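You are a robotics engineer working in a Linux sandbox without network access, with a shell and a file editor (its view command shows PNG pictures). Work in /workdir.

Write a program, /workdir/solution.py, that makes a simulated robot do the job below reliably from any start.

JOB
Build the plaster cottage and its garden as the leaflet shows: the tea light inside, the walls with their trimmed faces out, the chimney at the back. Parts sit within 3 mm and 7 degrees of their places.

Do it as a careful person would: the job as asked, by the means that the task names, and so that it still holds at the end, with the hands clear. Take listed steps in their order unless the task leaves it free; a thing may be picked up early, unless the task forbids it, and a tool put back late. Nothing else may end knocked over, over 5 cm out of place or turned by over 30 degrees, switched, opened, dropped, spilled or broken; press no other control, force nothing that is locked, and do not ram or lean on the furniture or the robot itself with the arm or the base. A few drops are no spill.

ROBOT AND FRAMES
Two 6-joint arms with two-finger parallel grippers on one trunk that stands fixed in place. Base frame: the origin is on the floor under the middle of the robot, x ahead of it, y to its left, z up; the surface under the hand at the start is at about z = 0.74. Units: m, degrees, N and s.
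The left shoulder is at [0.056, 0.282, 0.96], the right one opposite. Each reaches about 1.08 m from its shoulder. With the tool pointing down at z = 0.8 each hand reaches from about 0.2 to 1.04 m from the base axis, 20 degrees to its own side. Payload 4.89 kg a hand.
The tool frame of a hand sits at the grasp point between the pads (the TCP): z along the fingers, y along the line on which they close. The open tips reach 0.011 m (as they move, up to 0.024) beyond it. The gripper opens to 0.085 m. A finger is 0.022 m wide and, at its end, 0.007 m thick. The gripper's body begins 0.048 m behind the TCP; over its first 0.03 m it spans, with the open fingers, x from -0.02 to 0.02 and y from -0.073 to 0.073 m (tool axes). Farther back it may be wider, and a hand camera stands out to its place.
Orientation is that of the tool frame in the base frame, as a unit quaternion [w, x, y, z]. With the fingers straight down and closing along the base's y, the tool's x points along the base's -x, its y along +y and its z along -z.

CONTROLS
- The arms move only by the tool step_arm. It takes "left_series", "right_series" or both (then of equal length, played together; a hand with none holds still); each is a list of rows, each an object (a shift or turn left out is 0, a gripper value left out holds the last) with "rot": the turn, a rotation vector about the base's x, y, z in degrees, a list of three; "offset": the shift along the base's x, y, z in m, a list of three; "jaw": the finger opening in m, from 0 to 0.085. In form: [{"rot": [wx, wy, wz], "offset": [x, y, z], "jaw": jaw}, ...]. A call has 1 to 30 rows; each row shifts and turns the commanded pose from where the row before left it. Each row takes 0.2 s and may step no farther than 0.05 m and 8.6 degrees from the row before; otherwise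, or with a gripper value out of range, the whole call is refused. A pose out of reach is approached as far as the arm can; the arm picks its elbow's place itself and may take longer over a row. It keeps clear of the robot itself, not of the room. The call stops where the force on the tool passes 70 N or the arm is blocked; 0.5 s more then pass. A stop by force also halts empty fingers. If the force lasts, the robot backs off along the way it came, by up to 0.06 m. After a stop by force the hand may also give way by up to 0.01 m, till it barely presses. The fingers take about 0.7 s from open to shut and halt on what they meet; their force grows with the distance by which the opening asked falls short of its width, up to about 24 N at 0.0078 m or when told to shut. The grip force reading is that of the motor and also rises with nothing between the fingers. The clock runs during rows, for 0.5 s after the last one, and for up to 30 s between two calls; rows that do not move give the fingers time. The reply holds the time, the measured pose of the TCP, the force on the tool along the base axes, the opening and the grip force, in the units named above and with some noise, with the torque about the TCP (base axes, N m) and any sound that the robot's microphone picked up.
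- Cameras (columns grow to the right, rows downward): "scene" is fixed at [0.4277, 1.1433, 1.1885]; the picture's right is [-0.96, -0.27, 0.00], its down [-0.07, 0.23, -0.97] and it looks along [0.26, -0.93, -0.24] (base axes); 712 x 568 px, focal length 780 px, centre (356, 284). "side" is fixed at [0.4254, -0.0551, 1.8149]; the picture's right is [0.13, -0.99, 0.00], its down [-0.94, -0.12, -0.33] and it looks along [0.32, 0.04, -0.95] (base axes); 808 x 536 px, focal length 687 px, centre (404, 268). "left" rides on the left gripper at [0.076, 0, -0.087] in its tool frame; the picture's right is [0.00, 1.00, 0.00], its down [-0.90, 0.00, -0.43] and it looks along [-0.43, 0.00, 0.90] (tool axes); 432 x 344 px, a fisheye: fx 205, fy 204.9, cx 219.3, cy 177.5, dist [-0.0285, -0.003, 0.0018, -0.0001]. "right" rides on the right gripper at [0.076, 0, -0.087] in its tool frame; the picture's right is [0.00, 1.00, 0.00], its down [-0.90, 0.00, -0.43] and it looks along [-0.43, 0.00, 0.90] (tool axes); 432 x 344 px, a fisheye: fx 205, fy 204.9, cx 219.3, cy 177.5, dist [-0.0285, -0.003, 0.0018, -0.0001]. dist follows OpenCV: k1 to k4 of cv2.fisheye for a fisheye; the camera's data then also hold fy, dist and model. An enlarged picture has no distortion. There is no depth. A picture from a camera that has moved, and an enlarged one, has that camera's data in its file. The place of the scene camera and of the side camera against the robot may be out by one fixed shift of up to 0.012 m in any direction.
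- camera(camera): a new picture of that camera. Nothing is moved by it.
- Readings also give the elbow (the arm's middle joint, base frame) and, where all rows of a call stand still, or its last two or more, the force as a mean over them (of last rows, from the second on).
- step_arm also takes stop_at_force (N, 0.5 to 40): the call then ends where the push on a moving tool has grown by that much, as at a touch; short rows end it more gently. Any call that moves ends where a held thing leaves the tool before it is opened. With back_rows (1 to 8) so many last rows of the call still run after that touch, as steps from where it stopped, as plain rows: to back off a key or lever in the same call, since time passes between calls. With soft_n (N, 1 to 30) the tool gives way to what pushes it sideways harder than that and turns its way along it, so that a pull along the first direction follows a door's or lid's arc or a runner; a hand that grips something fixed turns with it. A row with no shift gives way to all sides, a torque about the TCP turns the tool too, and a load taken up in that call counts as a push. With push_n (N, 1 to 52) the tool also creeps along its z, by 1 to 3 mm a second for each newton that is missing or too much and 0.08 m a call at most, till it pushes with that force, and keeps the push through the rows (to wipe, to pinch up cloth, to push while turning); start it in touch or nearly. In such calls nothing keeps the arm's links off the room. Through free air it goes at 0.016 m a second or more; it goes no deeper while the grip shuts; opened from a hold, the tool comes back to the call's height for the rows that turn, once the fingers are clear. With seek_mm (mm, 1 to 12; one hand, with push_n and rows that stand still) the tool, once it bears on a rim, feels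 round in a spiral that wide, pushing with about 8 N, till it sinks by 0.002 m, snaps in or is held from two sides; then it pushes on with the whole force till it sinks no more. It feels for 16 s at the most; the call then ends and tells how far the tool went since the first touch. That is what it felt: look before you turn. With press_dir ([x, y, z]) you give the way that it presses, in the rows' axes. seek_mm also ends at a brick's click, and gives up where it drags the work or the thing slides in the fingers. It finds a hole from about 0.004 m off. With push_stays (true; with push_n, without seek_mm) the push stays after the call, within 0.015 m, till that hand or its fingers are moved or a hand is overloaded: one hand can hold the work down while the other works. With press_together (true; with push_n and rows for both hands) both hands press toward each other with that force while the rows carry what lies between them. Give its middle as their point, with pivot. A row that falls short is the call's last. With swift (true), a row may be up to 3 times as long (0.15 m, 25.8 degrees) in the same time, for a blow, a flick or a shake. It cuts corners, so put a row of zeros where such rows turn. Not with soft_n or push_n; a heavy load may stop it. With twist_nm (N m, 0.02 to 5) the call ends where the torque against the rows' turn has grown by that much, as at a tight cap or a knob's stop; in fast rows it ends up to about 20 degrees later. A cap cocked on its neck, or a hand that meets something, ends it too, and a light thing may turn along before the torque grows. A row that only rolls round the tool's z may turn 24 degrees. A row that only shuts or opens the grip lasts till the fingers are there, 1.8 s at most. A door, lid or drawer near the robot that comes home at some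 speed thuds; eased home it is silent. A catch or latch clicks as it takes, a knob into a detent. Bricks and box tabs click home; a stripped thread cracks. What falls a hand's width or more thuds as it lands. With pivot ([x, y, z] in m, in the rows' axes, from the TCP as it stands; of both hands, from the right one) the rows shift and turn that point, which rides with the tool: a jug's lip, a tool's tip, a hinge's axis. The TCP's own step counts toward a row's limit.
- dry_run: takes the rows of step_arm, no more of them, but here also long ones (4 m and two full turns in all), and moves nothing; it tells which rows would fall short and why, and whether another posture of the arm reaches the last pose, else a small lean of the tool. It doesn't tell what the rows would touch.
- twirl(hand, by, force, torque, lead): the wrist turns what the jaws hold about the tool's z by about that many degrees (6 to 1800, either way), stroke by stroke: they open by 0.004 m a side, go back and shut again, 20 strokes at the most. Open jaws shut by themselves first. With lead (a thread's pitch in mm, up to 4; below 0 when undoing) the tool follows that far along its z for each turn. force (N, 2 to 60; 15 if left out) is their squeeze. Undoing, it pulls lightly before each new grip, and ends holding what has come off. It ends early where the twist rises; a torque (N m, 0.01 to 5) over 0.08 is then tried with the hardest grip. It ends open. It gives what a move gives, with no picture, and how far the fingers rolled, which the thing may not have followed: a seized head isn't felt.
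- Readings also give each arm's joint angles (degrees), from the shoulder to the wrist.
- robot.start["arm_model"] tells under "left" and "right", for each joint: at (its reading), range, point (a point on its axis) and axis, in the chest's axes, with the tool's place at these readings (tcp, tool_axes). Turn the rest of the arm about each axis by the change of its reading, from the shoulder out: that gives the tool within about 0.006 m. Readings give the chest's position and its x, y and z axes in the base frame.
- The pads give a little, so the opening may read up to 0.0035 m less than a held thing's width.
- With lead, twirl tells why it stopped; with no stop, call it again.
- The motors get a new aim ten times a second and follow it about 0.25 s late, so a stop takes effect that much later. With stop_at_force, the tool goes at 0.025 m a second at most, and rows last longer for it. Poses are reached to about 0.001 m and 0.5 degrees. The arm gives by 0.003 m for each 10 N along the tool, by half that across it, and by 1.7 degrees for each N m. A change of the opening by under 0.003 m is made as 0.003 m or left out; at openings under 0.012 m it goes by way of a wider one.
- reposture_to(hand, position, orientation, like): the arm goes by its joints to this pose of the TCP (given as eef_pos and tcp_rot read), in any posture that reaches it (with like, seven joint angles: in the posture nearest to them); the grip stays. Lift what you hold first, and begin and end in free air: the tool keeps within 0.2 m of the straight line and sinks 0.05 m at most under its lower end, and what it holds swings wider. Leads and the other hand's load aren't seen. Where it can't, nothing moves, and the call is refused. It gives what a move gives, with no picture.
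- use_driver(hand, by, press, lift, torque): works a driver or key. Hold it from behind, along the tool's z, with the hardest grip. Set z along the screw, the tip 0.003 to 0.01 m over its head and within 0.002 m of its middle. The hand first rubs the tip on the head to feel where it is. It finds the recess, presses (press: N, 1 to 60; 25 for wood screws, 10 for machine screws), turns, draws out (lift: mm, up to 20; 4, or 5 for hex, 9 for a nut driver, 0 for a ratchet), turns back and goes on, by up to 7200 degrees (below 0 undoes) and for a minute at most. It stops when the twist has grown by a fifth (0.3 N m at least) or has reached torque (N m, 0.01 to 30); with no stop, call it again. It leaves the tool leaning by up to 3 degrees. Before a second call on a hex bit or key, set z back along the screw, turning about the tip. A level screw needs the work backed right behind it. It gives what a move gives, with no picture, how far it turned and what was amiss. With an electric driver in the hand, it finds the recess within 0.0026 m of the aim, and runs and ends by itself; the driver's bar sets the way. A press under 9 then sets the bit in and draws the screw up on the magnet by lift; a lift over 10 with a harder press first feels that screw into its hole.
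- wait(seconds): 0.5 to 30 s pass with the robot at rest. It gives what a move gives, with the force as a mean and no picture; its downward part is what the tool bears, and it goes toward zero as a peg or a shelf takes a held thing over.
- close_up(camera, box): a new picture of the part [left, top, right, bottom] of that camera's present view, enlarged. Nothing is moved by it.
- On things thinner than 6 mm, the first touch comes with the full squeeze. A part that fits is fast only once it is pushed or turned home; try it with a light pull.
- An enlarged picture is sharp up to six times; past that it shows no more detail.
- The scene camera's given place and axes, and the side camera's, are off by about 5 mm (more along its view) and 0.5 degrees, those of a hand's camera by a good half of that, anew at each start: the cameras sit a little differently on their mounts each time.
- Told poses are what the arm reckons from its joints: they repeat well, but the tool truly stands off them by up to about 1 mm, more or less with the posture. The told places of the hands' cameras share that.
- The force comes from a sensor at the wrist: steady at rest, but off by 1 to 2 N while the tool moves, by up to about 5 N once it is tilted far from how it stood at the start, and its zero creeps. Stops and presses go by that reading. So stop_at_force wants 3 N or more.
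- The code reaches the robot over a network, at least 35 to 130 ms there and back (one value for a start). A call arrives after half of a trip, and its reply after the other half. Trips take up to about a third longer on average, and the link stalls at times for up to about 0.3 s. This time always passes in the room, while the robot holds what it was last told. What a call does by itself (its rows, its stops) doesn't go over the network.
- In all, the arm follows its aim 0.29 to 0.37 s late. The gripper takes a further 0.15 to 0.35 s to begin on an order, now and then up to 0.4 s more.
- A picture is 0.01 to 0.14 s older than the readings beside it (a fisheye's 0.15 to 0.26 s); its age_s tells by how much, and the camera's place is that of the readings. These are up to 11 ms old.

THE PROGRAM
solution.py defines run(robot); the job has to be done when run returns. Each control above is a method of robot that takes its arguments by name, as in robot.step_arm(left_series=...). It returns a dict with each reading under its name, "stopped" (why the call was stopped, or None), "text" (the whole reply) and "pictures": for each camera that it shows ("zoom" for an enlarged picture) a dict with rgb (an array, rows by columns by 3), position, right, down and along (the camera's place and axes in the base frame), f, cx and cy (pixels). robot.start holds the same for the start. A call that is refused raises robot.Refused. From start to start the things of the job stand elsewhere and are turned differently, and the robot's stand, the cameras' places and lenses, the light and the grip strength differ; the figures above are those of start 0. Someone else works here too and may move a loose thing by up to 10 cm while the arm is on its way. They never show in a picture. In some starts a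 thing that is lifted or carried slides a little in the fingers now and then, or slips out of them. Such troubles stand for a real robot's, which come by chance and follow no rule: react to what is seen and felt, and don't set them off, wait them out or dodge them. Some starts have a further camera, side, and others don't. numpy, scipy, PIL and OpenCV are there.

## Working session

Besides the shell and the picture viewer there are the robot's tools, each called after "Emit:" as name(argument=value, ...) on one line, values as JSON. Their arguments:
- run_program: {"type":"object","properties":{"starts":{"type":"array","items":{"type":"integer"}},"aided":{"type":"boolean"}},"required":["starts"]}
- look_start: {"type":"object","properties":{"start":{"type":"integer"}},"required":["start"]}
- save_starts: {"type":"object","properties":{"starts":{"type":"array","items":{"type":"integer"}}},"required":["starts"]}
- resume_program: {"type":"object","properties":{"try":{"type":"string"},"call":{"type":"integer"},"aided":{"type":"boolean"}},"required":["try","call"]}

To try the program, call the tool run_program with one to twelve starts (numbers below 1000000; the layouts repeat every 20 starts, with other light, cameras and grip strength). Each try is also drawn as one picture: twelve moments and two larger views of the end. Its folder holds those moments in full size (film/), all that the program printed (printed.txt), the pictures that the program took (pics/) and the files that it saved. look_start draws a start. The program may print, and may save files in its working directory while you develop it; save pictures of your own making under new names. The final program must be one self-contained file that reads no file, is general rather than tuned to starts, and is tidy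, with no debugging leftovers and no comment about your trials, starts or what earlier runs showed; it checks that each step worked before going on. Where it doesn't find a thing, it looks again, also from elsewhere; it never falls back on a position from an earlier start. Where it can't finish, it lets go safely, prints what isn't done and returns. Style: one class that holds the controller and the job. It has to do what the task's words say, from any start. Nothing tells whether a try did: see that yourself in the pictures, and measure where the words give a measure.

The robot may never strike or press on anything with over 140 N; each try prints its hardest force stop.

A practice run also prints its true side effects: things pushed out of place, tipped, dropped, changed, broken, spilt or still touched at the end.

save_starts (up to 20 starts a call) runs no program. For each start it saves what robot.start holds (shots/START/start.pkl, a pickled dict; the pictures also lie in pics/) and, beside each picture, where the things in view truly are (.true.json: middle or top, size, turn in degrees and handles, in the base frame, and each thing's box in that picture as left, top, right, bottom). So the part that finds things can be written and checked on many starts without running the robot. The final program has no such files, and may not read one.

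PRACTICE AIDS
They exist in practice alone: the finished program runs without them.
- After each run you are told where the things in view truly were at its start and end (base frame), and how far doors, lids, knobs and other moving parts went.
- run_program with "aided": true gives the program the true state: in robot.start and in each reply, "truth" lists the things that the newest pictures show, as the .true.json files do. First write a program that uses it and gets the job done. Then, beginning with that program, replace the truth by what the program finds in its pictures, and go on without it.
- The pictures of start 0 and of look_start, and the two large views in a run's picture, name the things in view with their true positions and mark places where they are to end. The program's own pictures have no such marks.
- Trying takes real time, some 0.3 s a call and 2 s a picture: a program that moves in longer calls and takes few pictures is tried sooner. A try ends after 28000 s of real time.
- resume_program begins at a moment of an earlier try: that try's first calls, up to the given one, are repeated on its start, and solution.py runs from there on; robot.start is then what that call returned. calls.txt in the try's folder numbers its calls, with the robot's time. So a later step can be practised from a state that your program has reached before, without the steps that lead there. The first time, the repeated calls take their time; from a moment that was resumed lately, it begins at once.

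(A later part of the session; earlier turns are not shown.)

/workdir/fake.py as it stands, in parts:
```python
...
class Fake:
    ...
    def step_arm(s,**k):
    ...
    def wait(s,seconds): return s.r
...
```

Emit:
run_program(starts=[128,129,130,131,132,133,134,135,136,137,138,139], aided=true)

```text
start 128: the program ran to its end; ended at 1073 s after 598 calls; force stops 0; side effects: none; picture: runs/032_start128/film.png
truly, at the start (base frame, m): garden base middle [0.799, -0.12, 0.748], turned -86.0 degrees; door gable middle [0.87, 0.185, 0.797], turned -87.0 degrees; heart gable middle [0.877, 0.074, 0.797], turned -87.0 degrees; window wall middle [0.805, 0.181, 0.776], turned -87.0 degrees; picket fence middle [0.74, 0.178, 0.768], turned -87.0 degrees; window wall middle [0.812, 0.07, 0.776], turned -87.0 degrees; picket fence middle [0.747, 0.066, 0.768], turned -87.0 degrees; cottage roof middle [0.86, -0.563, 0.78], turned 58.0 degrees; chimney middle [0.855, -0.286, 0.754], turned 106.0 degrees; battery tea light middle [0.607, -0.048, 0.758], turned -62.0 degrees; garden tree middle [0.728, -0.525, 0.772], turned 78.0 degrees; garden tree middle [0.698, -0.34, 0.772], turned 40.0 degrees; toadstool middle [0.665, -0.022, 0.758], turned -94.0 degrees; pond frog middle [0.657, -0.155, 0.746], turned 180.0 degrees; gift bow cast middle [0.677, 0.421, 0.746], turned -75.0 degrees; gift heart cast middle [0.761, 0.423, 0.746], turned -50.0 degrees
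truly, at the end (base frame, m): garden base middle [0.801, -0.117, 0.748], turned -85.0 degrees; door gable middle [0.789, -0.117, 0.797], turned -85.0 degrees; heart gable middle [0.869, -0.111, 0.797], turned 95.0 degrees; window wall middle [0.832, -0.15, 0.776], turned 5.0 degrees; picket fence middle [0.736, -0.174, 0.768], turned -85.0 degrees; window wall middle [0.826, -0.08, 0.776], turned -175.0 degrees; picket fence middle [0.728, -0.072, 0.768], turned -85.0 degrees; cottage roof middle [0.831, -0.114, 0.835], turned -85.0 degrees; chimney middle [0.865, -0.111, 0.879], turned 95.0 degrees; battery tea light middle [0.829, -0.115, 0.765], turned -76.0 degrees; garden tree middle [0.861, -0.198, 0.78], turned 178.0 degrees; garden tree middle [0.846, -0.026, 0.78], turned -30.0 degrees; toadstool middle [0.772, -0.039, 0.766], turned 152.0 degrees; pond frog middle [0.79, -0.197, 0.758], turned -87.0 degrees; mini sanding block middle [0.61, 0.64, 0.748], turned -78.0 degrees
The cottage and its garden are built.

start 129: the program ran to its end; ended at 663 s after 403 calls; force stops 0; side effects: none; picture: runs/032_start129/film.png
truly, at the start (base frame, m): garden base middle [0.731, -0.111, 0.748], turned 1.0 degrees; door gable middle [0.777, 0.247, 0.797], turned -95.0 degrees; heart gable middle [0.768, 0.136, 0.797], turned -95.0 degrees; window wall middle [0.712, 0.253, 0.776], turned -95.0 degrees; picket fence middle [0.647, 0.258, 0.768], turned -95.0 degrees; window wall middle [0.703, 0.141, 0.776], turned -95.0 degrees; picket fence middle [0.638, 0.147, 0.768], turned -95.0 degrees; cottage roof middle [0.695, -0.492, 0.78], turned -143.0 degrees; chimney middle [0.887, -0.463, 0.754], turned -172.0 degrees; battery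 tea light middle [0.548, -0.039, 0.758], turned 23.0 degrees; garden tree middle [0.818, -0.26, 0.772], turned 94.0 degrees; garden tree middle [0.738, -0.283, 0.772], turned -131.0 degrees; toadstool middle [0.563, -0.154, 0.758], turned 103.0 degrees; pond frog middle [0.57, -0.214, 0.746], turned -89.0 degrees; panel rack middle [0.708, 0.197, 0.748], turned -95.0 degrees; gift heart cast middle [0.711, 0.473, 0.746], turned -50.0 degrees
truly, at the end (base frame, m): garden base middle [0.731, -0.111, 0.748], turned 1.0 degrees; door gable middle [0.731, -0.123, 0.797], turned 2.0 degrees; heart gable middle [0.729, -0.042, 0.797], turned -178.0 degrees; window wall middle [0.765, -0.082, 0.776], turned 91.0 degrees; picket fence middle [0.784, -0.179, 0.768], turned 1.0 degrees; window wall middle [0.696, -0.084, 0.776], turned -89.0 degrees; picket fence middle [0.681, -0.182, 0.768], turned 1.0 degrees; cottage roof middle [0.73, -0.082, 0.834], turned 2.0 degrees; chimney middle [0.728, -0.049, 0.878], turned -179.0 degrees; battery tea light middle [0.73, -0.082, 0.765], turned 24.0 degrees; garden tree middle [0.815, -0.057, 0.78], turned 125.0 degrees; garden tree middle [0.643, -0.061, 0.78], turned -130.0 degrees; toadstool middle [0.652, -0.134, 0.766], turned 90.0 degrees; pond frog middle [0.81, -0.128, 0.758], turned -1.0 degrees; gift bow cast middle [0.627, 0.471, 0.746], turned -75.0 degrees; gift butterfly cast middle [0.627, 0.56, 0.746], turned -110.0 degrees
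front gable: the door gable isn't where it was
roof: the roof isn't where it was
The cottage and its garden are built.

start 130: the program ran to its end; ended at 903 s after 492 calls; force stops 0; side effects: none; picture: runs/032_start130/film.png
truly, at the start (base frame, m): garden base middle [0.834, -0.211, 0.748], turned -90.0 degrees; door gable middle [0.9, 0.146, 0.797], turned -104.0 degrees; heart gable middle [0.873, 0.038, 0.797], turned -104.0 degrees; window wall middle [0.837, 0.162, 0.776], turned -104.0 degrees; picket fence middle [0.774, 0.178, 0.768], turned -104.0 degrees; window wall middle [0.81, 0.054, 0.776], turned -104.0 degrees; picket fence middle [0.747, 0.07, 0.768], turned -104.0 degrees; cottage roof middle [0.7, -0.41, 0.78], turned -2.0 degrees; chimney middle [0.844, -0.403, 0.754], turned -58.0 degrees; battery tea light middle [0.649, -0.261, 0.758], turned 170.0 degrees; garden tree middle [0.74, -0.544, 0.772], turned -69.0 degrees; garden tree middle [0.624, -0.535, 0.772], turned -122.0 degrees; toadstool middle [0.638, 0.058, 0.758], turned 94.0 degrees; pond frog middle [0.581, -0.271, 0.746], turned 95.0 degrees; gift bow cast middle [0.677, 0.371, 0.746], turned -75.0 degrees; gift heart cast middle [0.761, 0.373, 0.746], turned -50.0 degrees
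truly, at the end (base frame, m): garden base middle [0.834, -0.211, 0.748], turned -90.0 degrees; door gable middle [0.821, -0.212, 0.797], turned -90.0 degrees; heart gable middle [0.902, -0.211, 0.798], turned 91.0 degrees; window wall middle [0.861, -0.247, 0.776], turned 0.0 degrees; picket fence middle [0.763, -0.263, 0.768], turned -90.0 degrees; window wall middle [0.861, -0.176, 0.776], turned -179.0 degrees; picket fence middle [0.764, -0.16, 0.768], turned -90.0 degrees; cottage roof middle [0.863, -0.212, 0.835], turned -90.0 degrees; chimney middle [0.897, -0.212, 0.879], turned -90.0 degrees; battery tea light middle [0.861, -0.212, 0.765], turned 171.0 degrees; garden tree middle [0.886, -0.298, 0.78], turned 36.0 degrees; garden tree middle [0.885, -0.126, 0.78], turned -167.0 degrees; toadstool middle [0.811, -0.132, 0.766], turned -27.0 degrees; pond frog middle [0.815, -0.29, 0.758], turned -92.0 degrees; mini sanding block middle [0.61, 0.59, 0.748], turned -78.0 degrees
The cottage and its garden are built.

start 131: the program ran to its end; ended at 597 s after 372 calls; force stops 0; side effects: none; picture: runs/032_start131/film.png
truly, at the start (base frame, m): garden base middle [0.82, -0.218, 0.748], turned -86.0 degrees; door gable middle [0.876, 0.063, 0.797], turned -121.0 degrees; heart gable middle [0.818, -0.033, 0.797], turned -121.0 degrees; window wall middle [0.82, 0.097, 0.776], turned -121.0 degrees; picket fence middle [0.765, 0.131, 0.768], turned -121.0 degrees; window wall middle [0.762, 0.001, 0.776], turned -121.0 degrees; picket fence middle [0.706, 0.035, 0.768], turned -121.0 degrees; cottage roof middle [0.767, -0.477, 0.78], turned -22.0 degrees; chimney middle [0.72, -0.647, 0.754], turned -120.0 degrees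; battery tea light middle [0.683, -0.226, 0.758], turned 104.0 degrees; garden tree middle [0.911, -0.674, 0.772], turned -177.0 degrees; garden tree middle [0.598, -0.61, 0.772], turned -60.0 degrees; toadstool middle [0.619, 0.099, 0.758], turned 100.0 degrees; pond frog middle [0.602, -0.189, 0.746], turned -174.0 degrees; gift bow cast middle [0.677, 0.321, 0.746], turned -75.0 degrees; gift butterfly cast middle [0.677, 0.41, 0.746], turned -110.0 degrees
truly, at the end (base frame, m): garden base middle [0.819, -0.218, 0.748], turned -86.0 degrees; door gable middle [0.807, -0.218, 0.797], turned -86.0 degrees; heart gable middle [0.888, -0.212, 0.797], turned 94.0 degrees; window wall middle [0.849, -0.25, 0.776], turned 4.0 degrees; picket fence middle [0.754, -0.275, 0.768], turned -85.0 degrees; window wall middle [0.844, -0.181, 0.776], turned -175.0 degrees; picket fence middle [0.746, -0.172, 0.768], turned -85.0 degrees; cottage roof middle [0.847, -0.215, 0.834], turned -86.0 degrees; chimney middle [0.882, -0.213, 0.878], turned -86.0 degrees; battery tea light middle [0.848, -0.215, 0.765], turned 108.0 degrees; garden tree middle [0.878, -0.3, 0.78], turned -68.0 degrees; garden tree middle [0.865, -0.128, 0.78], turned 35.0 degrees; toadstool middle [0.791, -0.139, 0.766], turned 14.0 degrees; pond frog middle [0.805, -0.297, 0.758], turned -88.0 degrees; mini sanding block middle [0.61, 0.54, 0.748], turned -78.0 degrees
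chimney: the chimney isn't where it was
The cottage and its garden are built.

start 132: the program ran to its end; ended at 1122 s after 481 calls; force stops 0; side effects: ct front broken; picture: runs/032_start132/film.png
truly, at the start (base frame, m): garden base middle [0.825, -0.122, 0.748], turned -89.0 degrees; door gable middle [0.843, 0.224, 0.797], turned -70.0 degrees; heart gable middle [0.881, 0.118, 0.797], turned -70.0 degrees; window wall middle [0.782, 0.202, 0.776], turned -70.0 degrees; picket fence middle [0.721, 0.18, 0.768], turned -70.0 degrees; window wall middle [0.82, 0.097, 0.776], turned -70.0 degrees; picket fence middle [0.758, 0.075, 0.768], turned -70.0 degrees; cottage roof middle [0.986, -0.615, 0.78], turned 168.0 degrees; chimney middle [0.978, -0.432, 0.754], turned 175.0 degrees; battery tea light middle [0.671, -0.156, 0.758], turned 124.0 degrees; garden tree middle [0.88, -0.303, 0.772], turned -10.0 degrees; garden tree middle [0.901, -0.489, 0.772], turned -160.0 degrees; toadstool middle [0.956, -0.009, 0.758], turned 135.0 degrees; pond frog middle [0.848, -0.405, 0.746], turned 142.0 degrees; gift bow cast middle [0.727, 0.421, 0.746], turned -75.0 degrees; panel rack middle [0.801, 0.149, 0.748], turned -70.0 degrees
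truly, at the end (base frame, m): garden base middle [0.825, -0.122, 0.748], turned -89.0 degrees; door gable middle [6.098, -7.551, -59.951], turned -70.0 degrees; heart gable middle [0.893, -0.12, 0.797], turned 91.0 degrees; window wall middle [0.782, 0.202, 0.776], turned -70.0 degrees; picket fence middle [0.721, 0.18, 0.768], turned -70.0 degrees; window wall middle [0.82, 0.097, 0.776], turned -70.0 degrees; picket fence middle [0.758, 0.075, 0.768], turned -70.0 degrees; cottage roof middle [0.986, -0.615, 0.78], turned 168.0 degrees; chimney middle [0.978, -0.432, 0.754], turned 175.0 degrees; battery tea light middle [0.853, -0.121, 0.766], turned 125.0 degrees; garden tree middle [0.88, -0.303, 0.772], turned -10.0 degrees; garden tree middle [0.901, -0.489, 0.772], turned -160.0 degrees; toadstool middle [0.956, -0.009, 0.758], turned 135.0 degrees; pond frog middle [0.848, -0.405, 0.746], turned 142.0 degrees
front gable: the door gable isn't where it was
front gable: the door gable isn't where it was
front gable: the door gable isn't where it was
front gable: no door gable can be reached
front gable: no door gable can be reached
front gable: no door gable can be reached
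front gable: no door gable can be reached
Not done: front gable, left wall, right wall, roof, chimney, left tree, right tree, frog, toadstool, left fence, right fence

start 133: the program ran to its end; ended at 751 s after 428 calls; force stops 0; side effects: none; picture: runs/032_start133/film.png
truly, at the start (base frame, m): garden base middle [0.788, -0.072, 0.748], turned 118.0 degrees; door gable middle [0.733, 0.312, 0.797], turned -72.0 degrees; heart gable middle [0.768, 0.206, 0.797], turned -72.0 degrees; window wall middle [0.672, 0.292, 0.776], turned -72.0 degrees; picket fence middle [0.61, 0.272, 0.768], turned -72.0 degrees; window wall middle [0.707, 0.185, 0.776], turned -72.0 degrees; picket fence middle [0.645, 0.165, 0.768], turned -72.0 degrees; cottage roof middle [0.952, -0.312, 0.78], turned -160.0 degrees; chimney middle [0.778, -0.362, 0.754], turned -14.0 degrees; battery tea light middle [0.609, 0.011, 0.758], turned -51.0 degrees; garden tree middle [0.611, -0.272, 0.772], turned 170.0 degrees; garden tree middle [0.632, -0.349, 0.772], turned -79.0 degrees; toadstool middle [0.586, -0.17, 0.758], turned 50.0 degrees; pond frog middle [0.78, -0.256, 0.746], turned 63.0 degrees; panel rack middle [0.689, 0.239, 0.748], turned -72.0 degrees; gift bow cast middle [0.677, 0.521, 0.746], turned -75.0 degrees
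truly, at the end (base frame, m): garden base middle [0.788, -0.072, 0.748], turned 118.0 degrees; door gable middle [0.799, -0.067, 0.797], turned 117.0 degrees; heart gable middle [0.728, -0.104, 0.797], turned -62.0 degrees; window wall middle [0.747, -0.054, 0.776], turned -153.0 degrees; picket fence middle [0.826, 0.006, 0.768], turned 118.0 degrees; window wall middle [0.779, -0.117, 0.776], turned 27.0 degrees; picket fence middle [0.874, -0.086, 0.768], turned 118.0 degrees; cottage roof middle [0.764, -0.085, 0.835], turned 118.0 degrees; chimney middle [0.734, -0.101, 0.878], turned 28.0 degrees; battery tea light middle [0.764, -0.085, 0.765], turned -54.0 degrees; garden tree middle [0.781, -0.172, 0.78], turned -87.0 degrees; garden tree middle [0.702, -0.021, 0.78], turned -127.0 degrees; toadstool middle [0.845, -0.133, 0.766], turned 152.0 degrees; pond frog middle [0.768, 0.007, 0.758], turned 116.0 degrees
The cottage and its garden are built.

start 134: the program ran to its end; ended at 774 s after 453 calls; force stops 0; side effects: none; picture: runs/032_start134/film.png
truly, at the start (base frame, m): garden base middle [0.856, -0.244, 0.748], turned -86.0 degrees; door gable middle [0.914, 0.096, 0.797], turned -110.0 degrees; heart gable middle [0.875, -0.009, 0.797], turned -110.0 degrees; window wall middle [0.853, 0.119, 0.776], turned -110.0 degrees; picket fence middle [0.792, 0.141, 0.768], turned -110.0 degrees; window wall middle [0.814, 0.014, 0.776], turned -110.0 degrees; picket fence middle [0.753, 0.036, 0.768], turned -110.0 degrees; cottage roof middle [0.854, -0.567, 0.78], turned -180.0 degrees; chimney middle [0.877, -0.722, 0.754], turned -4.0 degrees; battery tea light middle [0.651, -0.266, 0.758], turned 174.0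 degrees; garden tree middle [0.943, -0.399, 0.772], turned 79.0 degrees; garden tree middle [1.039, -0.421, 0.772], turned -152.0 degrees; toadstool middle [0.655, -0.4, 0.758], turned 93.0 degrees; pond frog middle [0.674, -0.51, 0.746], turned 148.0 degrees; panel rack middle [0.834, 0.066, 0.748], turned -110.0 degrees; gift bow cast middle [0.727, 0.321, 0.746], turned -75.0 degrees
truly, at the end (base frame, m): garden base middle [0.857, -0.244, 0.748], turned -86.0 degrees; door gable middle [0.844, -0.245, 0.798], turned -85.0 degrees; heart gable middle [0.925, -0.239, 0.797], turned 95.0 degrees; window wall middle [0.887, -0.277, 0.776], turned 4.0 degrees; picket fence middle [0.79, -0.3, 0.768], turned -86.0 degrees; window wall middle [0.882, -0.207, 0.776], turned -175.0 degrees; picket fence middle [0.784, -0.197, 0.768], turned -86.0 degrees; cottage roof middle [0.884, -0.242, 0.835], turned -86.0 degrees; chimney middle [0.918, -0.24, 0.879], turned 94.0 degrees; battery tea light middle [0.884, -0.242, 0.765], turned 177.0 degrees; garden tree middle [0.903, -0.154, 0.78], turned 23.0 degrees; garden tree middle [0.914, -0.327, 0.78], turned -58.0 degrees; toadstool middle [0.829, -0.165, 0.766], turned 22.0 degrees; pond frog middle [0.843, -0.324, 0.758], turned -88.0 degrees
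The cottage and its garden are built.

start 135: the program ran to its end; ended at 718 s after 442 calls; force stops 0; side effects: none; picture: runs/032_start135/film.png
truly, at the start (base frame, m): garden base middle [0.82, -0.072, 0.748], turned -87.0 degrees; door gable middle [0.871, 0.241, 0.797], turned -102.0 degrees; heart gable middle [0.849, 0.131, 0.797], turned -102.0 degrees; window wall middle [0.808, 0.254, 0.776], turned -102.0 degrees; picket fence middle [0.744, 0.267, 0.768], turned -102.0 degrees; window wall middle [0.785, 0.144, 0.776], turned -102.0 degrees; picket fence middle [0.721, 0.157, 0.768], turned -102.0 degrees; cottage roof middle [0.854, -0.277, 0.78], turned -163.0 degrees; chimney middle [0.953, -0.407, 0.754], turned 46.0 degrees; battery tea light middle [0.673, -0.037, 0.758], turned 57.0 degrees; garden tree middle [0.656, -0.119, 0.772], turned -59.0 degrees; garden tree middle [0.687, -0.243, 0.772], turned 179.0 degrees; toadstool middle [0.652, 0.081, 0.758], turned 45.0 degrees; pond frog middle [0.735, -0.356, 0.746], turned 45.0 degrees; gift bow cast middle [0.727, 0.521, 0.746], turned -75.0 degrees; gift heart cast middle [0.811, 0.523, 0.746], turned -50.0 degrees
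truly, at the end (base frame, m): garden base middle [0.82, -0.072, 0.748], turned -87.0 degrees; door gable middle [0.808, -0.072, 0.797], turned -87.0 degrees; heart gable middle [0.888, -0.068, 0.797], turned 93.0 degrees; window wall middle [0.846, -0.035, 0.776], turned -176.0 degrees; picket fence middle [0.753, -0.128, 0.768], turned -87.0 degrees; window wall middle [0.85, -0.105, 0.776], turned 3.0 degrees; picket fence middle [0.747, -0.024, 0.768], turned -87.0 degrees; cottage roof middle [0.848, -0.07, 0.835], turned -87.0 degrees; chimney middle [0.882, -0.068, 0.879], turned 93.0 degrees; battery tea light middle [0.849, -0.07, 0.765], turned 61.0 degrees; garden tree middle [0.867, 0.017, 0.78], turned -100.0 degrees; garden tree middle [0.877, -0.154, 0.78], turned -103.0 degrees; toadstool middle [0.793, 0.006, 0.766], turned -59.0 degrees; pond frog middle [0.806, -0.151, 0.758], turned -89.0 degrees
The cottage and its garden are built.

start 136: the program ran to its end; ended at 783 s after 456 calls; force stops 0; side effects: none; picture: runs/032_start136/film.png
truly, at the start (base frame, m): garden base middle [0.776, -0.105, 0.748], turned -90.0 degrees; door gable middle [0.784, 0.204, 0.797], turned -101.0 degrees; heart gable middle [0.762, 0.095, 0.797], turned -101.0 degrees; window wall middle [0.72, 0.217, 0.776], turned -101.0 degrees; picket fence middle [0.656, 0.23, 0.768], turned -101.0 degrees; window wall middle [0.699, 0.107, 0.776], turned -101.0 degrees; picket fence middle [0.635, 0.12, 0.768], turned -101.0 degrees; cottage roof middle [0.774, -0.398, 0.78], turned -43.0 degrees; chimney middle [0.798, -0.524, 0.754], turned 135.0 degrees; battery tea light middle [0.615, 0.005, 0.758], turned 95.0 degrees; garden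 tree middle [0.595, -0.447, 0.772], turned -100.0 degrees; garden tree middle [0.699, -0.279, 0.772], turned -81.0 degrees; toadstool middle [0.648, -0.333, 0.758], turned -95.0 degrees; pond frog middle [0.571, -0.118, 0.746], turned -40.0 degrees; panel rack middle [0.709, 0.162, 0.748], turned -101.0 degrees; gift bow cast middle [0.627, 0.471, 0.746], turned -75.0 degrees
truly, at the end (base frame, m): garden base middle [0.776, -0.104, 0.748], turned -90.0 degrees; door gable middle [0.763, -0.104, 0.797], turned -90.0 degrees; heart gable middle [0.844, -0.104, 0.797], turned 91.0 degrees; window wall middle [0.803, -0.069, 0.776], turned -179.0 degrees; picket fence middle [0.705, -0.156, 0.768], turned -90.0 degrees; window wall middle [0.803, -0.139, 0.776], turned 0.0 degrees; picket fence middle [0.706, -0.053, 0.768], turned -90.0 degrees; cottage roof middle [0.804, -0.104, 0.835], turned -90.0 degrees; chimney middle [0.838, -0.104, 0.879], turned 180.0 degrees; battery tea light middle [0.803, -0.105, 0.765], turned 79.0 degrees; garden tree middle [0.828, -0.018, 0.78], turned -25.0 degrees; garden tree middle [0.828, -0.19, 0.78], turned -6.0 degrees; toadstool middle [0.753, -0.024, 0.766], turned 175.0 degrees; pond frog middle [0.756, -0.182, 0.758], turned -92.0 degrees; gift bow cast middle [0.627, 0.471, 0.746], turned -75.0 degrees; gift butterfly cast middle [0.627, 0.56, 0.746], turned -110.0 degrees
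The cottage and its garden are built.

start 137: the program ran to its end; ended at 862 s after 469 calls; force stops 0; side effects: none; picture: runs/032_start137/film.png
truly, at the start (base frame, m): garden base middle [0.693, -0.237, 0.748], turned -84.0 degrees; door gable middle [0.652, 0.177, 0.797], turned -77.0 degrees; heart gable middle [0.677, 0.068, 0.797], turned -77.0 degrees; window wall middle [0.589, 0.163, 0.776], turned -77.0 degrees; picket fence middle [0.525, 0.149, 0.768], turned -77.0 degrees; window wall middle [0.613, 0.054, 0.776], turned -77.0 degrees; picket fence middle [0.55, 0.039, 0.768], turned -77.0 degrees; cottage roof middle [0.564, -0.641, 0.78], turned 95.0 degrees; chimney middle [0.812, -0.428, 0.754], turned -158.0 degrees; battery tea light middle [0.542, -0.162, 0.758], turned -104.0 degrees; garden tree middle [0.742, -0.449, 0.772], turned 39.0 degrees; garden tree middle [0.672, -0.577, 0.772], turned 15.0 degrees; toadstool middle [0.528, -0.293, 0.758], turned 159.0 degrees; pond frog middle [0.645, -0.454, 0.746], turned -170.0 degrees; panel rack middle [0.601, 0.108, 0.748], turned -77.0 degrees; gift bow cast middle [0.577, 0.371, 0.746], turned -75.0 degrees
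truly, at the end (base frame, m): garden base middle [0.694, -0.233, 0.748], turned -84.0 degrees; door gable middle [0.681, -0.233, 0.797], turned -84.0 degrees; heart gable middle [0.762, -0.225, 0.797], turned 96.0 degrees; window wall middle [0.717, -0.194, 0.776], turned -174.0 degrees; picket fence middle [0.619, -0.188, 0.768], turned -84.0 degrees; window wall middle [0.725, -0.264, 0.776], turned 7.0 degrees; picket fence middle [0.63, -0.291, 0.768], turned -84.0 degrees; cottage roof middle [0.723, -0.229, 0.835], turned -84.0 degrees; chimney middle [0.756, -0.225, 0.879], turned -174.0 degrees; battery tea light middle [0.721, -0.229, 0.765], turned -113.0 degrees; garden tree middle [0.755, -0.313, 0.78], turned 136.0 degrees; garden tree middle [0.737, -0.142, 0.78], turned -23.0 degrees; toadstool middle [0.663, -0.155, 0.766], turned 74.0 degrees; pond frog middle [0.684, -0.312, 0.758], turned -86.0 degrees; mini sanding block middle [0.51, 0.59, 0.748], turned -78.0 degrees; gift butterfly cast middle [0.577, 0.46, 0.746], turned -110.0 degrees
The cottage and its garden are built.

start 138: the program ran to its end; ended at 720 s after 408 calls; force stops 0; side effects: none; picture: runs/032_start138/film.png
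truly, at the start (base frame, m): garden base middle [0.758, -0.1, 0.748], turned 89.0 degrees; door gable middle [0.729, 0.226, 0.797], turned -115.0 degrees; heart gable middle [0.682, 0.124, 0.797], turned -115.0 degrees; window wall middle [0.67, 0.253, 0.776], turned -115.0 degrees; picket fence middle [0.611, 0.28, 0.768], turned -115.0 degrees; window wall middle [0.623, 0.151, 0.776], turned -115.0 degrees; picket fence middle [0.564, 0.178, 0.768], turned -115.0 degrees; cottage roof middle [0.691, -0.331, 0.78], turned 118.0 degrees; chimney middle [0.75, -0.468, 0.754], turned 136.0 degrees; battery tea light middle [0.571, 0.015, 0.758], turned -150.0 degrees; garden tree middle [0.568, -0.487, 0.772], turned 141.0 degrees; garden tree middle [0.785, -0.589, 0.772], turned 81.0 degrees; toadstool middle [0.579, -0.074, 0.758], turned 153.0 degrees; pond frog middle [0.568, -0.169, 0.746], turned -161.0 degrees; gift heart cast middle [0.711, 0.473, 0.746], turned -50.0 degrees; gift bow cast middle [0.627, 0.471, 0.746], turned -75.0 degrees
truly, at the end (base frame, m): garden base middle [0.76, -0.1, 0.748], turned 87.0 degrees; door gable middle [0.773, -0.101, 0.798], turned 87.0 degrees; heart gable middle [0.692, -0.097, 0.797], turned -93.0 degrees; window wall middle [0.735, -0.064, 0.776], turned 178.0 degrees; picket fence middle [0.834, -0.052, 0.768], turned 86.0 degrees; window wall middle [0.731, -0.133, 0.776], turned -2.0 degrees; picket fence middle [0.828, -0.155, 0.768], turned 87.0 degrees; cottage roof middle [0.734, -0.099, 0.835], turned 87.0 degrees; chimney middle [0.701, -0.098, 0.879], turned 177.0 degrees; battery tea light middle [0.732, -0.099, 0.765], turned -150.0 degrees; garden tree middle [0.704, -0.183, 0.78], turned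 -117.0 degrees; garden tree middle [0.713, -0.01, 0.78], turned 93.0 degrees; toadstool middle [0.779, -0.181, 0.766], turned -136.0 degrees; pond frog middle [0.784, -0.022, 0.758], turned 85.0 degrees; gift bow cast middle [0.627, 0.471, 0.746], turned -75.0 degrees; gift butterfly cast middle [0.627, 0.56, 0.746], turned -110.0 degrees
The cottage and its garden are built.

start 139: the program ran to its end; ended at 788 s after 468 calls; force stops 0; side effects: none; picture: runs/032_start139/film.png
truly, at the start (base frame, m): garden base middle [0.774, -0.2, 0.748], turned -10.0 degrees; door gable middle [0.796, 0.196, 0.797], turned -99.0 degrees; heart gable middle [0.778, 0.086, 0.797], turned -99.0 degrees; window wall middle [0.732, 0.207, 0.776], turned -99.0 degrees; picket fence middle [0.668, 0.217, 0.768], turned -99.0 degrees; window wall middle [0.714, 0.096, 0.776], turned -99.0 degrees; picket fence middle [0.65, 0.106, 0.768], turned -99.0 degrees; cottage roof middle [0.826, -0.554, 0.78], turned -105.0 degrees; chimney middle [0.9, -0.426, 0.754], turned 93.0 degrees; battery tea light middle [0.688, -0.041, 0.758], turned -118.0 degrees; garden tree middle [0.846, -0.377, 0.772], turned -152.0 degrees; garden tree middle [0.72, -0.345, 0.772], turned 11.0 degrees; toadstool middle [0.6, -0.389, 0.758], turned 82.0 degrees; pond frog middle [0.852, -0.007, 0.746], turned 16.0 degrees; panel rack middle [0.723, 0.151, 0.748], turned -99.0 degrees; gift bow cast middle [0.677, 0.421, 0.746], turned -75.0 degrees
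truly, at the end (base frame, m): garden base middle [0.772, -0.202, 0.748], turned -10.0 degrees; door gable middle [0.77, -0.215, 0.797], turned -10.0 degrees; heart gable middle [0.784, -0.135, 0.798], turned 171.0 degrees; window wall middle [0.811, -0.181, 0.776], turned 80.0 degrees; picket fence middle [0.81, -0.28, 0.768], turned -9.0 degrees; window wall middle [0.742, -0.169, 0.776], turned -100.0 degrees; picket fence middle [0.708, -0.262, 0.768], turned -10.0 degrees; cottage roof middle [0.777, -0.175, 0.835], turned -10.0 degrees; chimney middle [0.783, -0.142, 0.879], turned 80.0 degrees; battery tea light middle [0.777, -0.175, 0.765], turned -160.0 degrees; garden tree middle [0.866, -0.166, 0.78], turned -132.0 degrees; garden tree middle [0.696, -0.136, 0.78], turned 1.0 degrees; toadstool middle [0.689, -0.21, 0.766], turned 87.0 degrees; pond frog middle [0.846, -0.235, 0.758], turned -12.0 degrees; mini sanding block middle [0.61, 0.64, 0.748], turned -78.0 degrees
tea light: the light isn't where it was
The cottage and its garden are built.
```

```bash
cd /workdir && grep -n "PLAN front" runs/032_start132/log.txt | head -3; awk '/PLAN front/{f=1} f' runs/032_start132/log.txt | head -40 | cut -c1-250; for s in 129 131 139; do echo == $s; grep -B3 -A3 -E "MISS" runs/032_start$s/log.txt | cut -c1-200 | head -24; done
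```

```text
58:190s c112 r == PLAN front gable left  cost 2.1 [-22.2   0.   69.6  -0.    9.9 180. ] w 10 at [844.6 223.6 748.    0.    0.  -70.2] cpu 0
108:489s c235 r == PLAN front gable left  cost 2.2 [ -0.   -1.   49.8  -9.9   0.  -90. ] w 80 at [904.1 201.5 744.7   2.5 -15.8 120.9] cpu 0
154:793s c354 r == PLAN front gable left relay cost 2.0 [  0.   -1.5  50.5 -13.8   0.   90. ] w 80 at [881.9 159.8 751.9   3.7 -23.1 106.5] cpu 0
190s c112 r == PLAN front gable left  cost 2.1 [-22.2   0.   69.6  -0.    9.9 180. ] w 10 at [844.6 223.6 748.    0.    0.  -70.2] cpu 0
198s c115 l v33 confirm rack  merit 0.96 share 0.97 n 241 d [-0.  -0.   0.1] err [ 0.5 -0.3  0. ] yaw -0.1 tilt 0
198s c115 l v33 confirm door gable  merit 0.88 share 0.93 n 347 d [-0.5 -0.2  0.1] err [ 1.  -0.5  0.1] yaw -0.0 tilt 0
200s c117 l v34 hover door gable share 0.93 merit 0.56 n 154 [ 0.  -0.9 -0. ] err [ 1.  -0.5  0.1] yaw -0.0 tilt 0
204s c118 l   feel True  [-0.2 -0.7  1.  -0.1  0.   0. ] [-0.5  1.   0. ]
   SOUND 122 crash
211s c123 l   squeeze 9.4>9.9/0 6.0>9.9/24 9.3>8.9/0 5.9>5.6/0
213s c124 l MISS door gable take 1649
213s c124 l RECOVER NoneType: None
216s c126 l LOCATE door gable 0.844 0.223
218s c128 l v35 confirm rack  merit 0.88 share 0.93 n 401 d [-0.1 -0.  -0.1] err [ 0.4 -0.3  0. ] yaw -0.3 tilt 0
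225s c132 l HUNT [35, 36, 37] door gable merit 0.24 share 0.51 whole 1.00 tilt 16 [904.1 201.5 744.7   2.5 -15.8 120.9] err [-5207.4  7750.4 60742.9] yaw -169.1 tilt 0
225s c132 l LOCATE door gable 0.800 0.150
233s c134 l v38 confirm rack  merit 0.85 share 0.91 n 355 d [0.  0.6 0.2] err [0.4 0.3 0. ] yaw -0.1 tilt 0
239s c138 l HUNT [38, 39, 40] door gable merit 0.15 share 0.45 whole 0.82 tilt 25 [883.1 160.5 750.8   3.1 -23.6 106.7] err [-5235.1  7708.9 60746.5] yaw 176.7 tilt 0
239s c138 l LOCATE door gable 0.800 0.350
253s c144 l HUNT [41, 42, 43] door gable merit 0.11 share 0.35 whole 0.83 tilt 39 [799.8 224.6 753.3 -34.   11.4 158.9] err [-5288.5  7804.8 60742.6] yaw -131.1 tilt 0
253s c144 l LOCATE door gable 1.000 0.150
268s c150 l HUNT [44, 45, 46] door gable merit 0.06 share 0.31 whole 0.95 tilt 3 [898.4 162.2 744.8   2.6  -1.3  99.9] err [-5200.7  7711.  60744.9] yaw 169.9 tilt 0
268s c150 l LOCATE door gable 1.000 0.350
283s c156 l HUNT [47, 48, 49] door gable merit 0.01 share 0.12 whole 0.87 tilt 178 [ 906.2  241.4  840.3   -1.5    1.1 -159.2] err [-5190.8  7793.7 60742.2] yaw -89.2 tilt 0
283s c156 l LOCATE door gable 0.600 0.150
299s c162 l HUNT [50, 51, 52] door gable merit 0.16 share 0.40 whole 0.88 tilt 30 [701.4 180.5 745.3  10.3 -27.1 109.9] err [-5419.8  7722.7 60738.7] yaw 179.9 tilt 0
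299s c162 l LOCATE door gable 0.600 0.350
315s c168 l HUNT [53, 54, 55] door gable merit 0.05 share 0.26 whole 0.81 tilt 169 [ 689.7  257.   846.1   10.5    2.6 -165.2] err [-5406.1  7798.9 60748.9] yaw -95.2 tilt 0
315s c168 l LOCATE door gable 0.800 -0.050
326s c171 r v56 confirm base  merit 0.98 share 1.00 n 748 d [ 0.3 -0.3  0. ] err [1.3 0.4 0. ] yaw 0.3 tilt 0
333s c175 r HUNT [56, 57, 58] door gable merit 0.14 share 0.39 whole 0.70 tilt 26 [758.9  56.6 751.2   8.7 -23.6 112.4] err [-5359.4  7600.2 60746.4] yaw -177.6 tilt 0
333s c175 r LOCATE door gable 1.000 -0.050
349s c181 r HUNT [59, 60, 61] door gable merit 0.13 share 0.61 whole 0.94 tilt 35 [1020.5  -62.4  751.    -1.6  -32.6  -91.2] err [-5105.5  7489.9 60742.4] yaw -21.2 tilt 0
349s c181 r LOCATE door gable 0.600 -0.050
365s c187 r HUNT [62, 63, 64] door gable merit 0.19 share 0.54 whole 0.79 tilt 36 [740.3 -87.  743.4   8.  -32.6  95.9] err [-5385.6  7457.2 60734.2] yaw 165.9 tilt 0
365s c187 r LOCATE door gable 0.800 -0.250
380s c193 r HUNT [65, 66, 67] door gable merit 0.11 share 0.49 whole 0.82 tilt 5 [ 741.  -167.6  746.8   -0.5   -5.4   96.2] err [-5361.6  7383.8 60746.7] yaw 166.2 tilt 0
380s c193 r LOCATE door gable 1.000 -0.250
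395s c199 r HUNT [68, 69, 70] door gable merit 0.10 share 0.71 whole 0.82 tilt 26 [1024.8 -287.3  741.3    0.3  -24.9  -89.1] err [-5094.6  7263.5 60736.6] yaw -19.1 tilt 0
395s c199 r LOCATE door gable 0.600 -0.250
410s c205 r HUNT [71, 72, 73] door gable merit 0.12 share 0.56 whole 0.89 tilt 47 [ 746.  -162.   756.     7.4  -41.3  -83.1] err [-5387.5  7382.7 60740.4] yaw -13.1 tilt 0
410s c205 r LOCATE door gable 0.800 -0.450
425s c211 r HUNT [74, 75, 76] door gable merit 0.02 share 0.28 whole 0.78 tilt 34 [ 934.  -565.4  756.4   -9.3  -31.    76. ] err [-5190.5  6993.6 60747.9] yaw 146.0 tilt 0
== 129
182s c119 l v39 confirm door gable FAIL merit 0.74 share 0.76 n 269 d [ 0.4 -0.1 -0.4] err [-0.2  0.3 -0.9] yaw -0.0 tilt 0
183s c121 l v40 confirm base  merit 0.96 share 0.98 n 612 d [-0.2  0.   0. ] err [-1.   0.8  0. ] yaw 0.4 tilt 0
183s c121 l v40 confirm door gable FAIL merit 0.74 share 0.76 n 269 d [ 0.2 -0.1 -0.2] err [-0.5  0.4 -0.9] yaw 0.3 tilt 0
183s c121 l MISS door gable inspect 1564
183s c121 l RECOVER NoneType: None
187s c123 l LOCATE door gable 0.730 -0.123
194s c126 r v41 confirm base  merit 0.91 share 0.96 n 673 d [ 1.7  0.4 -0.3] err [0.7 1.3 0. ] yaw 0.1 tilt 0
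--
316s c188 l == PLAN roof right  cost 0.7 [ -0.   -0.   80.3  -0.    0.  -90. ] w 22 at [ 695.5 -491.7  740.     0.     0.  -142.8] cpu 1
323s c191 r v59 confirm roof  merit 0.84 share 0.86 n 453 d [ 0.6 -0.7  0.2] err [ 1.  -0.3  0. ] yaw 0.4 tilt 0
326s c193 r v60 hover roof share 0.14 merit 0.08 n 419 [-2.2 -1.5  0.5] err [-14.  -56.3   0. ] yaw -0.6 tilt 0
326s c193 r MISS roof take 1641
326s c193 r RECOVER NoneType: None
329s c195 r LOCATE roof 0.696 -0.492
334s c199 r HUNT [61, 62] roof merit 0.69 share 0.86 whole 1.00 tilt 0 [ 710.2 -436.1  741.8    0.1   -0.4 -142.4] err [-0.1 -0.1  1.8] yaw -0.4 tilt 0
== 131
316s c185 r == PLAN chimney right  cost 0.3 [ 0.   0.  41.1  0.  -0.  90. ] w 25 at [ 722.1 -644.1  740.     0.     0.    60.3] cpu 0
319s c187 r v55 confirm chimney  merit 0.85 share 0.90 n 215 d [-2.1 -2.2 -0.3] err [0.  0.8 0.1] yaw 0.0 tilt 0
320s c189 r v56 hover chimney share 0.01 merit 0.00 n 238 [ 0.2  0.2 -0. ] err [-69.  -31.2   0.1] yaw -6.0 tilt 0
320s c189 r MISS chimney take 1641
320s c189 r RECOVER NoneType: None
323s c191 r LOCATE chimney 0.720 -0.646
331s c197 r HUNT [57, 58, 59] chimney merit 0.60 share 0.78 whole 1.00 tilt 0 [ 801.4 -608.4  741.7    0.1   -0.3   66.7] err [-0.7  0.6  1.8] yaw 0.7 tilt 0
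== 139
78s c52 l == PLAN tea light right  cost 1.1 [  -0.    -0.    33.2   -0.     0.  -165. ] w 36 at [688.8 -41.6 740.    0.    0.    0. ] cpu 0
86s c55 r v23 confirm light  merit 0.64 share 0.81 n 182 d [-1.4 -0.8  0. ] err [-0.6 -1.3 -0.5] yaw 0.0 tilt 0
88s c57 r v24 hover light share 0.00 merit 0.00 n 195 [-0.  0.  0.] err [ -1.6 -58.3  -0.5] yaw -0.0 tilt 0
88s c57 r MISS light take 1641
88s c57 r RECOVER NoneType: None
91s c59 r LOCATE light 0.687 -0.042
98s c65 r HUNT [25, 26, 27] light merit 0.36 share 0.75 whole 1.00 tilt 1 [688.3  16.2 739.2   0.7  -1.   -0. ] err [-1.  -0.  -1.3] yaw -0.0 tilt 0
```

```bash
cd /workdir && grep squeeze runs/032_start132/log.txt; sed -n '117,124p' runs/032_start132/calls.txt | cut -c1-400; for d in runs/032_* runs/031_* runs/029_*; do echo -n "${d#runs/} "; grep squeeze $d/log.txt | awk '{printf "%s", "  "; for(i=5;i<=NF;i++){split($i,a,"/"); printf "%s%s", a[2], (i<NF?",":"")}}'; echo; done
```

```text
82s c51 r   squeeze 34.9>35.6/1 31.5>35.3/18
118s c74 l   squeeze 9.4>9.9/0 6.0>9.9/21
166s c100 r   squeeze 9.4>9.9/4 6.0>9.9/22 9.3>9.9/3 5.9>9.9/22 9.3>9.9/4 5.9>9.9/22
211s c123 l   squeeze 9.4>9.9/0 6.0>9.9/24 9.3>8.9/0 5.9>5.6/0
117 200.2 s close_up
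118 203.9 s step_arm
119 205.1 s step_arm
120 206.4 s step_arm
121 208.1 s step_arm
122 209.8 s step_arm
123 211.3 s step_arm
124 212.8 s step_arm
032_start128   1,16  0,25,2,23,3,23  0,22,2,24,4,24  3,22,3,23,4,23  2,22,4,23,5,23  3,19  3,18  1,19  3,17  3,18  2,20  0,34,0,21  6,31,0,21
032_start129   1,16  0,18  0,21  1,20  0,26,4,20  2,19  1,19  3,17  3,16  3,18  2,17  6,31,1,29,0,17  5,31,0,35,0,18
032_start130   1,10  0,16  0,17  1,17  3,18  2,17  1,18  2,17  1,15  2,16  1,17  0,16  1,19  0,20
032_start131   1,16  3,19  4,19  2,18  0,20  1,18  3,17  2,19  2,20  2,18  1,18  2,24,1,23,0,26  1,19
032_start132   1,18  0,21  4,22,3,22,4,22  0,24,0,0
032_start133   1,13  4,19  0,19  0,19  4,19  1,19  2,19  2,18  0,20  1,18  1,20  0,27,0,28,1,24  0,24,4,25,0,25
032_start134   1,16  0,20  5,19  1,19  3,18  1,19  2,18  0,19  2,20  1,17  1,17  1,19  0,22  3,24,0,26,0,23
032_start135   1,14  4,20  5,21  0,22,3,20  0,22  2,20  0,19  2,18  1,18  2,20  1,20  4,27,0,18  3,26,0,28,0,26
032_start136   0,14  2,20  2,20  0,21  4,20  3,20  2,20  3,17  2,20  2,20  1,20  1,22  0,30,0,28,0,18
032_start137   0,11  2,20  2,20  1,18  0,18  1,20  2,21  2,20  3,20  1,20  0,20  4,27,0,19  3,26,0,25,0,24
032_start138   0,15  1,20  4,18  2,20  3,19  2,18  2,17  2,16  2,17  1,17  1,18  4,17  3,23,0,24,0,24
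032_start139   2,16  0,24,5,20  0,22,4,24,5,25  3,20  0,27,4,21  1,20  1,18  3,19  0,17  0,20  1,21  1,20  3,19  1,30,1,30,1,35
031_start120   0,7  1,8  1,19  1,19  2,20  2,20  2,20  3,2  1,20  1,20  1,19  0,18  2,19  2,20  1,18  0,18  0,18  0,7  0,21
031_start121   1,11  24,24,2,18  0,18  2,18  2,19  3,18
031_start122   1,18  0,24,0,24,0,23  0,21  0,20  1,22  2,21  1,21  2,21  3,20  2,20  1,19  0,20  1,20  0,18  1,18  0,18  3,20  2,20
031_start123   1,13  1,15  0,19  4,18  2,17  0,20  0,19  2,18  1,20  1,18  3,18  2,16  2,17  2,18  1,17  1,19  3,18  4,24,0,25,0,23
031_start124   1,11  0,12  3,18  2,15  1,17  4,18  0,18  1,18  2,18  1,17  2,15  1,16  2,16  2,16  0,14  1,16  4,20  1,20  0,21
031_start125   1,18  4,22  4,21  1,22  4,22,2,22  0,23,1,20  1,24,4,21  0,0  0,0  0,0  0,0
031_start126   1,11  1,20  0,18  0,22  2,19  2,20  2,19  3,19  1,19  3,20  2,19  2,18  1,19  0,19  0,18  2,18  3,19  0,25,0,27,0,18  2,19
031_start127   0,10  0,16  3,17  0,16  1,19  0,16  1,19  2,18  2,17  2,16  2,16  2,15  0,19  0,18  1,15  1,15  2,19  0,20
029_start112   1,9  0,19  2,20  1,19  2,19  0,19  3,17  1,17  1,17  1,16  2,18  1,17  1,18  3,16  1,16
029_start113   0,6  3,2  0,20  2,2  1,8  1,20  1,21  2,19  1,19  0,19  0,18  2,1  1,7
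029_start114   0,14  0,21  5,20  4,20  0,22  2,22  1,21  1,20  2,20  2,20  0,21  1,21  3,19  3,26,0,25,0,28
029_start115   0,10  3,19  3,18  2,19  4,18  3,19  1,18  2,20  2,20  1,17  2,18  1,19  3,18  0,19
029_start116   1,14  0,18  2,20  0,20  0,19  2,21  2,20  1,18  2,19  2,19  1,19  1,24,0,26,0,25  2,25,0,24,0,27
029_start117   0,16  0,20  0,20  4,19  2,18  1,18  2,18  2,18  2,20  3,17  1,18  0,19  3,24,0,26,0,27  3,18
029_start118   0,10  0,20  0,20  0,18  0,20  3,18  1,19  1,19  2,18  1,20  1,18  1,20  0,26,0,26,0,25  0,23,0,26,0,26
029_start119   0,11  2,19  3,18  4,18  0,18
```

```bash
cd /workdir && cat > solution.py <<'E'
def run(robot):
    def jaw(o,n=1):
        r=robot.step_arm(left_series=[{'jaw':o/1000}]*n)
        print('%.1f>%.1f/%.0f F%s t%.1f %s'%(o,r['left_gripper_width']*1000,r['left_grip_force'],[round(x) for x in r['left_force']],r['t'],r.get('heard') or ''),end=' | ')
        return r
    for k in range(5):
        for o in (9.4,6.0,9.3,5.9,19):
            r=jaw(o)
            if r.get('heard'): print(r['text']); return
        print()
E
```

```text
(no output)
```

Emit:
resume_program(try="032_start132", call=119)

```text
start 132: the program ran to its end; ended at 210 s after 3 calls; force stops 0; side effects: ct front broken; picture: runs/033_start132/film.png
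truly, at the start (base frame, m): garden base middle [0.825, -0.122, 0.748], turned -89.0 degrees; door gable middle [0.843, 0.224, 0.797], turned -70.0 degrees; heart gable middle [0.881, 0.118, 0.797], turned -70.0 degrees; window wall middle [0.782, 0.202, 0.776], turned -70.0 degrees; picket fence middle [0.721, 0.18, 0.768], turned -70.0 degrees; window wall middle [0.82, 0.097, 0.776], turned -70.0 degrees; picket fence middle [0.758, 0.075, 0.768], turned -70.0 degrees; cottage roof middle [0.986, -0.615, 0.78], turned 168.0 degrees; chimney middle [0.978, -0.432, 0.754], turned 175.0 degrees; battery tea light middle [0.671, -0.156, 0.758], turned 124.0 degrees; garden tree middle [0.88, -0.303, 0.772], turned -10.0 degrees; garden tree middle [0.901, -0.489, 0.772], turned -160.0 degrees; toadstool middle [0.956, -0.009, 0.758], turned 135.0 degrees; pond frog middle [0.848, -0.405, 0.746], turned 142.0 degrees; gift bow cast middle [0.727, 0.421, 0.746], turned -75.0 degrees; panel rack middle [0.801, 0.149, 0.748], turned -70.0 degrees
truly, at the end (base frame, m): garden base middle [0.825, -0.122, 0.748], turned -89.0 degrees; door gable middle [6.098, -7.551, -59.951], turned -70.0 degrees; heart gable middle [0.893, -0.12, 0.797], turned 91.0 degrees; window wall middle [0.782, 0.202, 0.776], turned -70.0 degrees; picket fence middle [0.721, 0.18, 0.768], turned -70.0 degrees; window wall middle [0.82, 0.097, 0.776], turned -70.0 degrees; picket fence middle [0.758, 0.075, 0.768], turned -70.0 degrees; cottage roof middle [0.986, -0.615, 0.78], turned 168.0 degrees; chimney middle [0.978, -0.432, 0.754], turned 175.0 degrees; battery tea light middle [0.853, -0.121, 0.766], turned 125.0 degrees; garden tree middle [0.88, -0.303, 0.772], turned -10.0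 degrees; garden tree middle [0.901, -0.489, 0.772], turned -160.0 degrees; toadstool middle [0.956, -0.009, 0.758], turned 135.0 degrees; pond frog middle [0.848, -0.405, 0.746], turned 142.0 degrees; panel rack middle [0.801, 0.149, 0.748], turned -70.0 degrees; gift heart cast middle [0.811, 0.423, 0.746], turned -50.0 degrees
9.4>9.9/0 F[-1, 1, 0] t206.4  | 6.0>9.9/24 F[0, 1, 0] t208.1  | 9.3>8.9/0 F[0, 1, 0] t209.8 crash | t: 209.8
left_eef_pos: [0.8361, 0.2435, 0.8188]
left_tcp_rot: [0.074, 0.57, 0.817, -0.048]
left_force: [-0.3, 1.0, -0.1]
left_mean force: [-0.16, 0.94, -0.07]
left_torque: [-0.15, -0.05, 0.03]
left_gripper_width: 0.0089
left_grip_force: 0.1
left_joint angles: [0.2, 48.6, 0.0, 70.6, 123.0, 80.7, -69.4]
left_elbow: [0.3792, 0.4121, 1.2409]
right_eef_pos: [0.3597, -0.3307, 1.05]
right_tcp_rot: [-0.001, 0.001, 1.0, 0.001]
right_force: [0.5, -0.1, 0.1]
right_mean force: [0.32, -0.07, 0.04]
right_torque: [0.0, 0.08, 0.01]
right_gripper_width: 0.0851
right_grip_force: 0.1
right_joint angles: [-8.9, -29.2, 0.0, 124.9, 95.6, 89.9, -8.7]
right_elbow: [-0.1441, -0.3811, 1.3307]
left joints allow a turn about the tool's z of: [100.0, -240.0]
chest position: [0.0001, -0.0, 0.96]
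chest axes: [[1.0, 0.0, 0.0], [0.0, 1.0, 0.0], [0.0, 0.0, 1.0]]
heard: crash
```

```bash
cd /workdir && cat > solution.py <<'E'
class Stop(Exception): pass
def run(robot):
    def jaw(o,n=1):
        r=robot.step_arm(left_series=[{'jaw':o/1000}]*n)
        print('%.1f>%.1f/%.0f t%.1f %s'%(o,r['left_gripper_width']*1000,r['left_grip_force'],r['t'],r.get('heard') or ''),end=' | ')
        if r.get('heard'): raise Stop
    try:
        for k in range(3):
            r=robot.wait(seconds=1); print(r['left_grip_force'],r.get('heard'),end=' ')
        for seq in [(19,9.4,6.0)]*6+[(19,9.4,6.4)]*6+[(19,13.2,10.0,6.8)]*6+[(19,9.4,6,9.3)]*3:
            print()
            for o in seq: jaw(o)
    except Stop: pass
E
```

```text
(no output)
```

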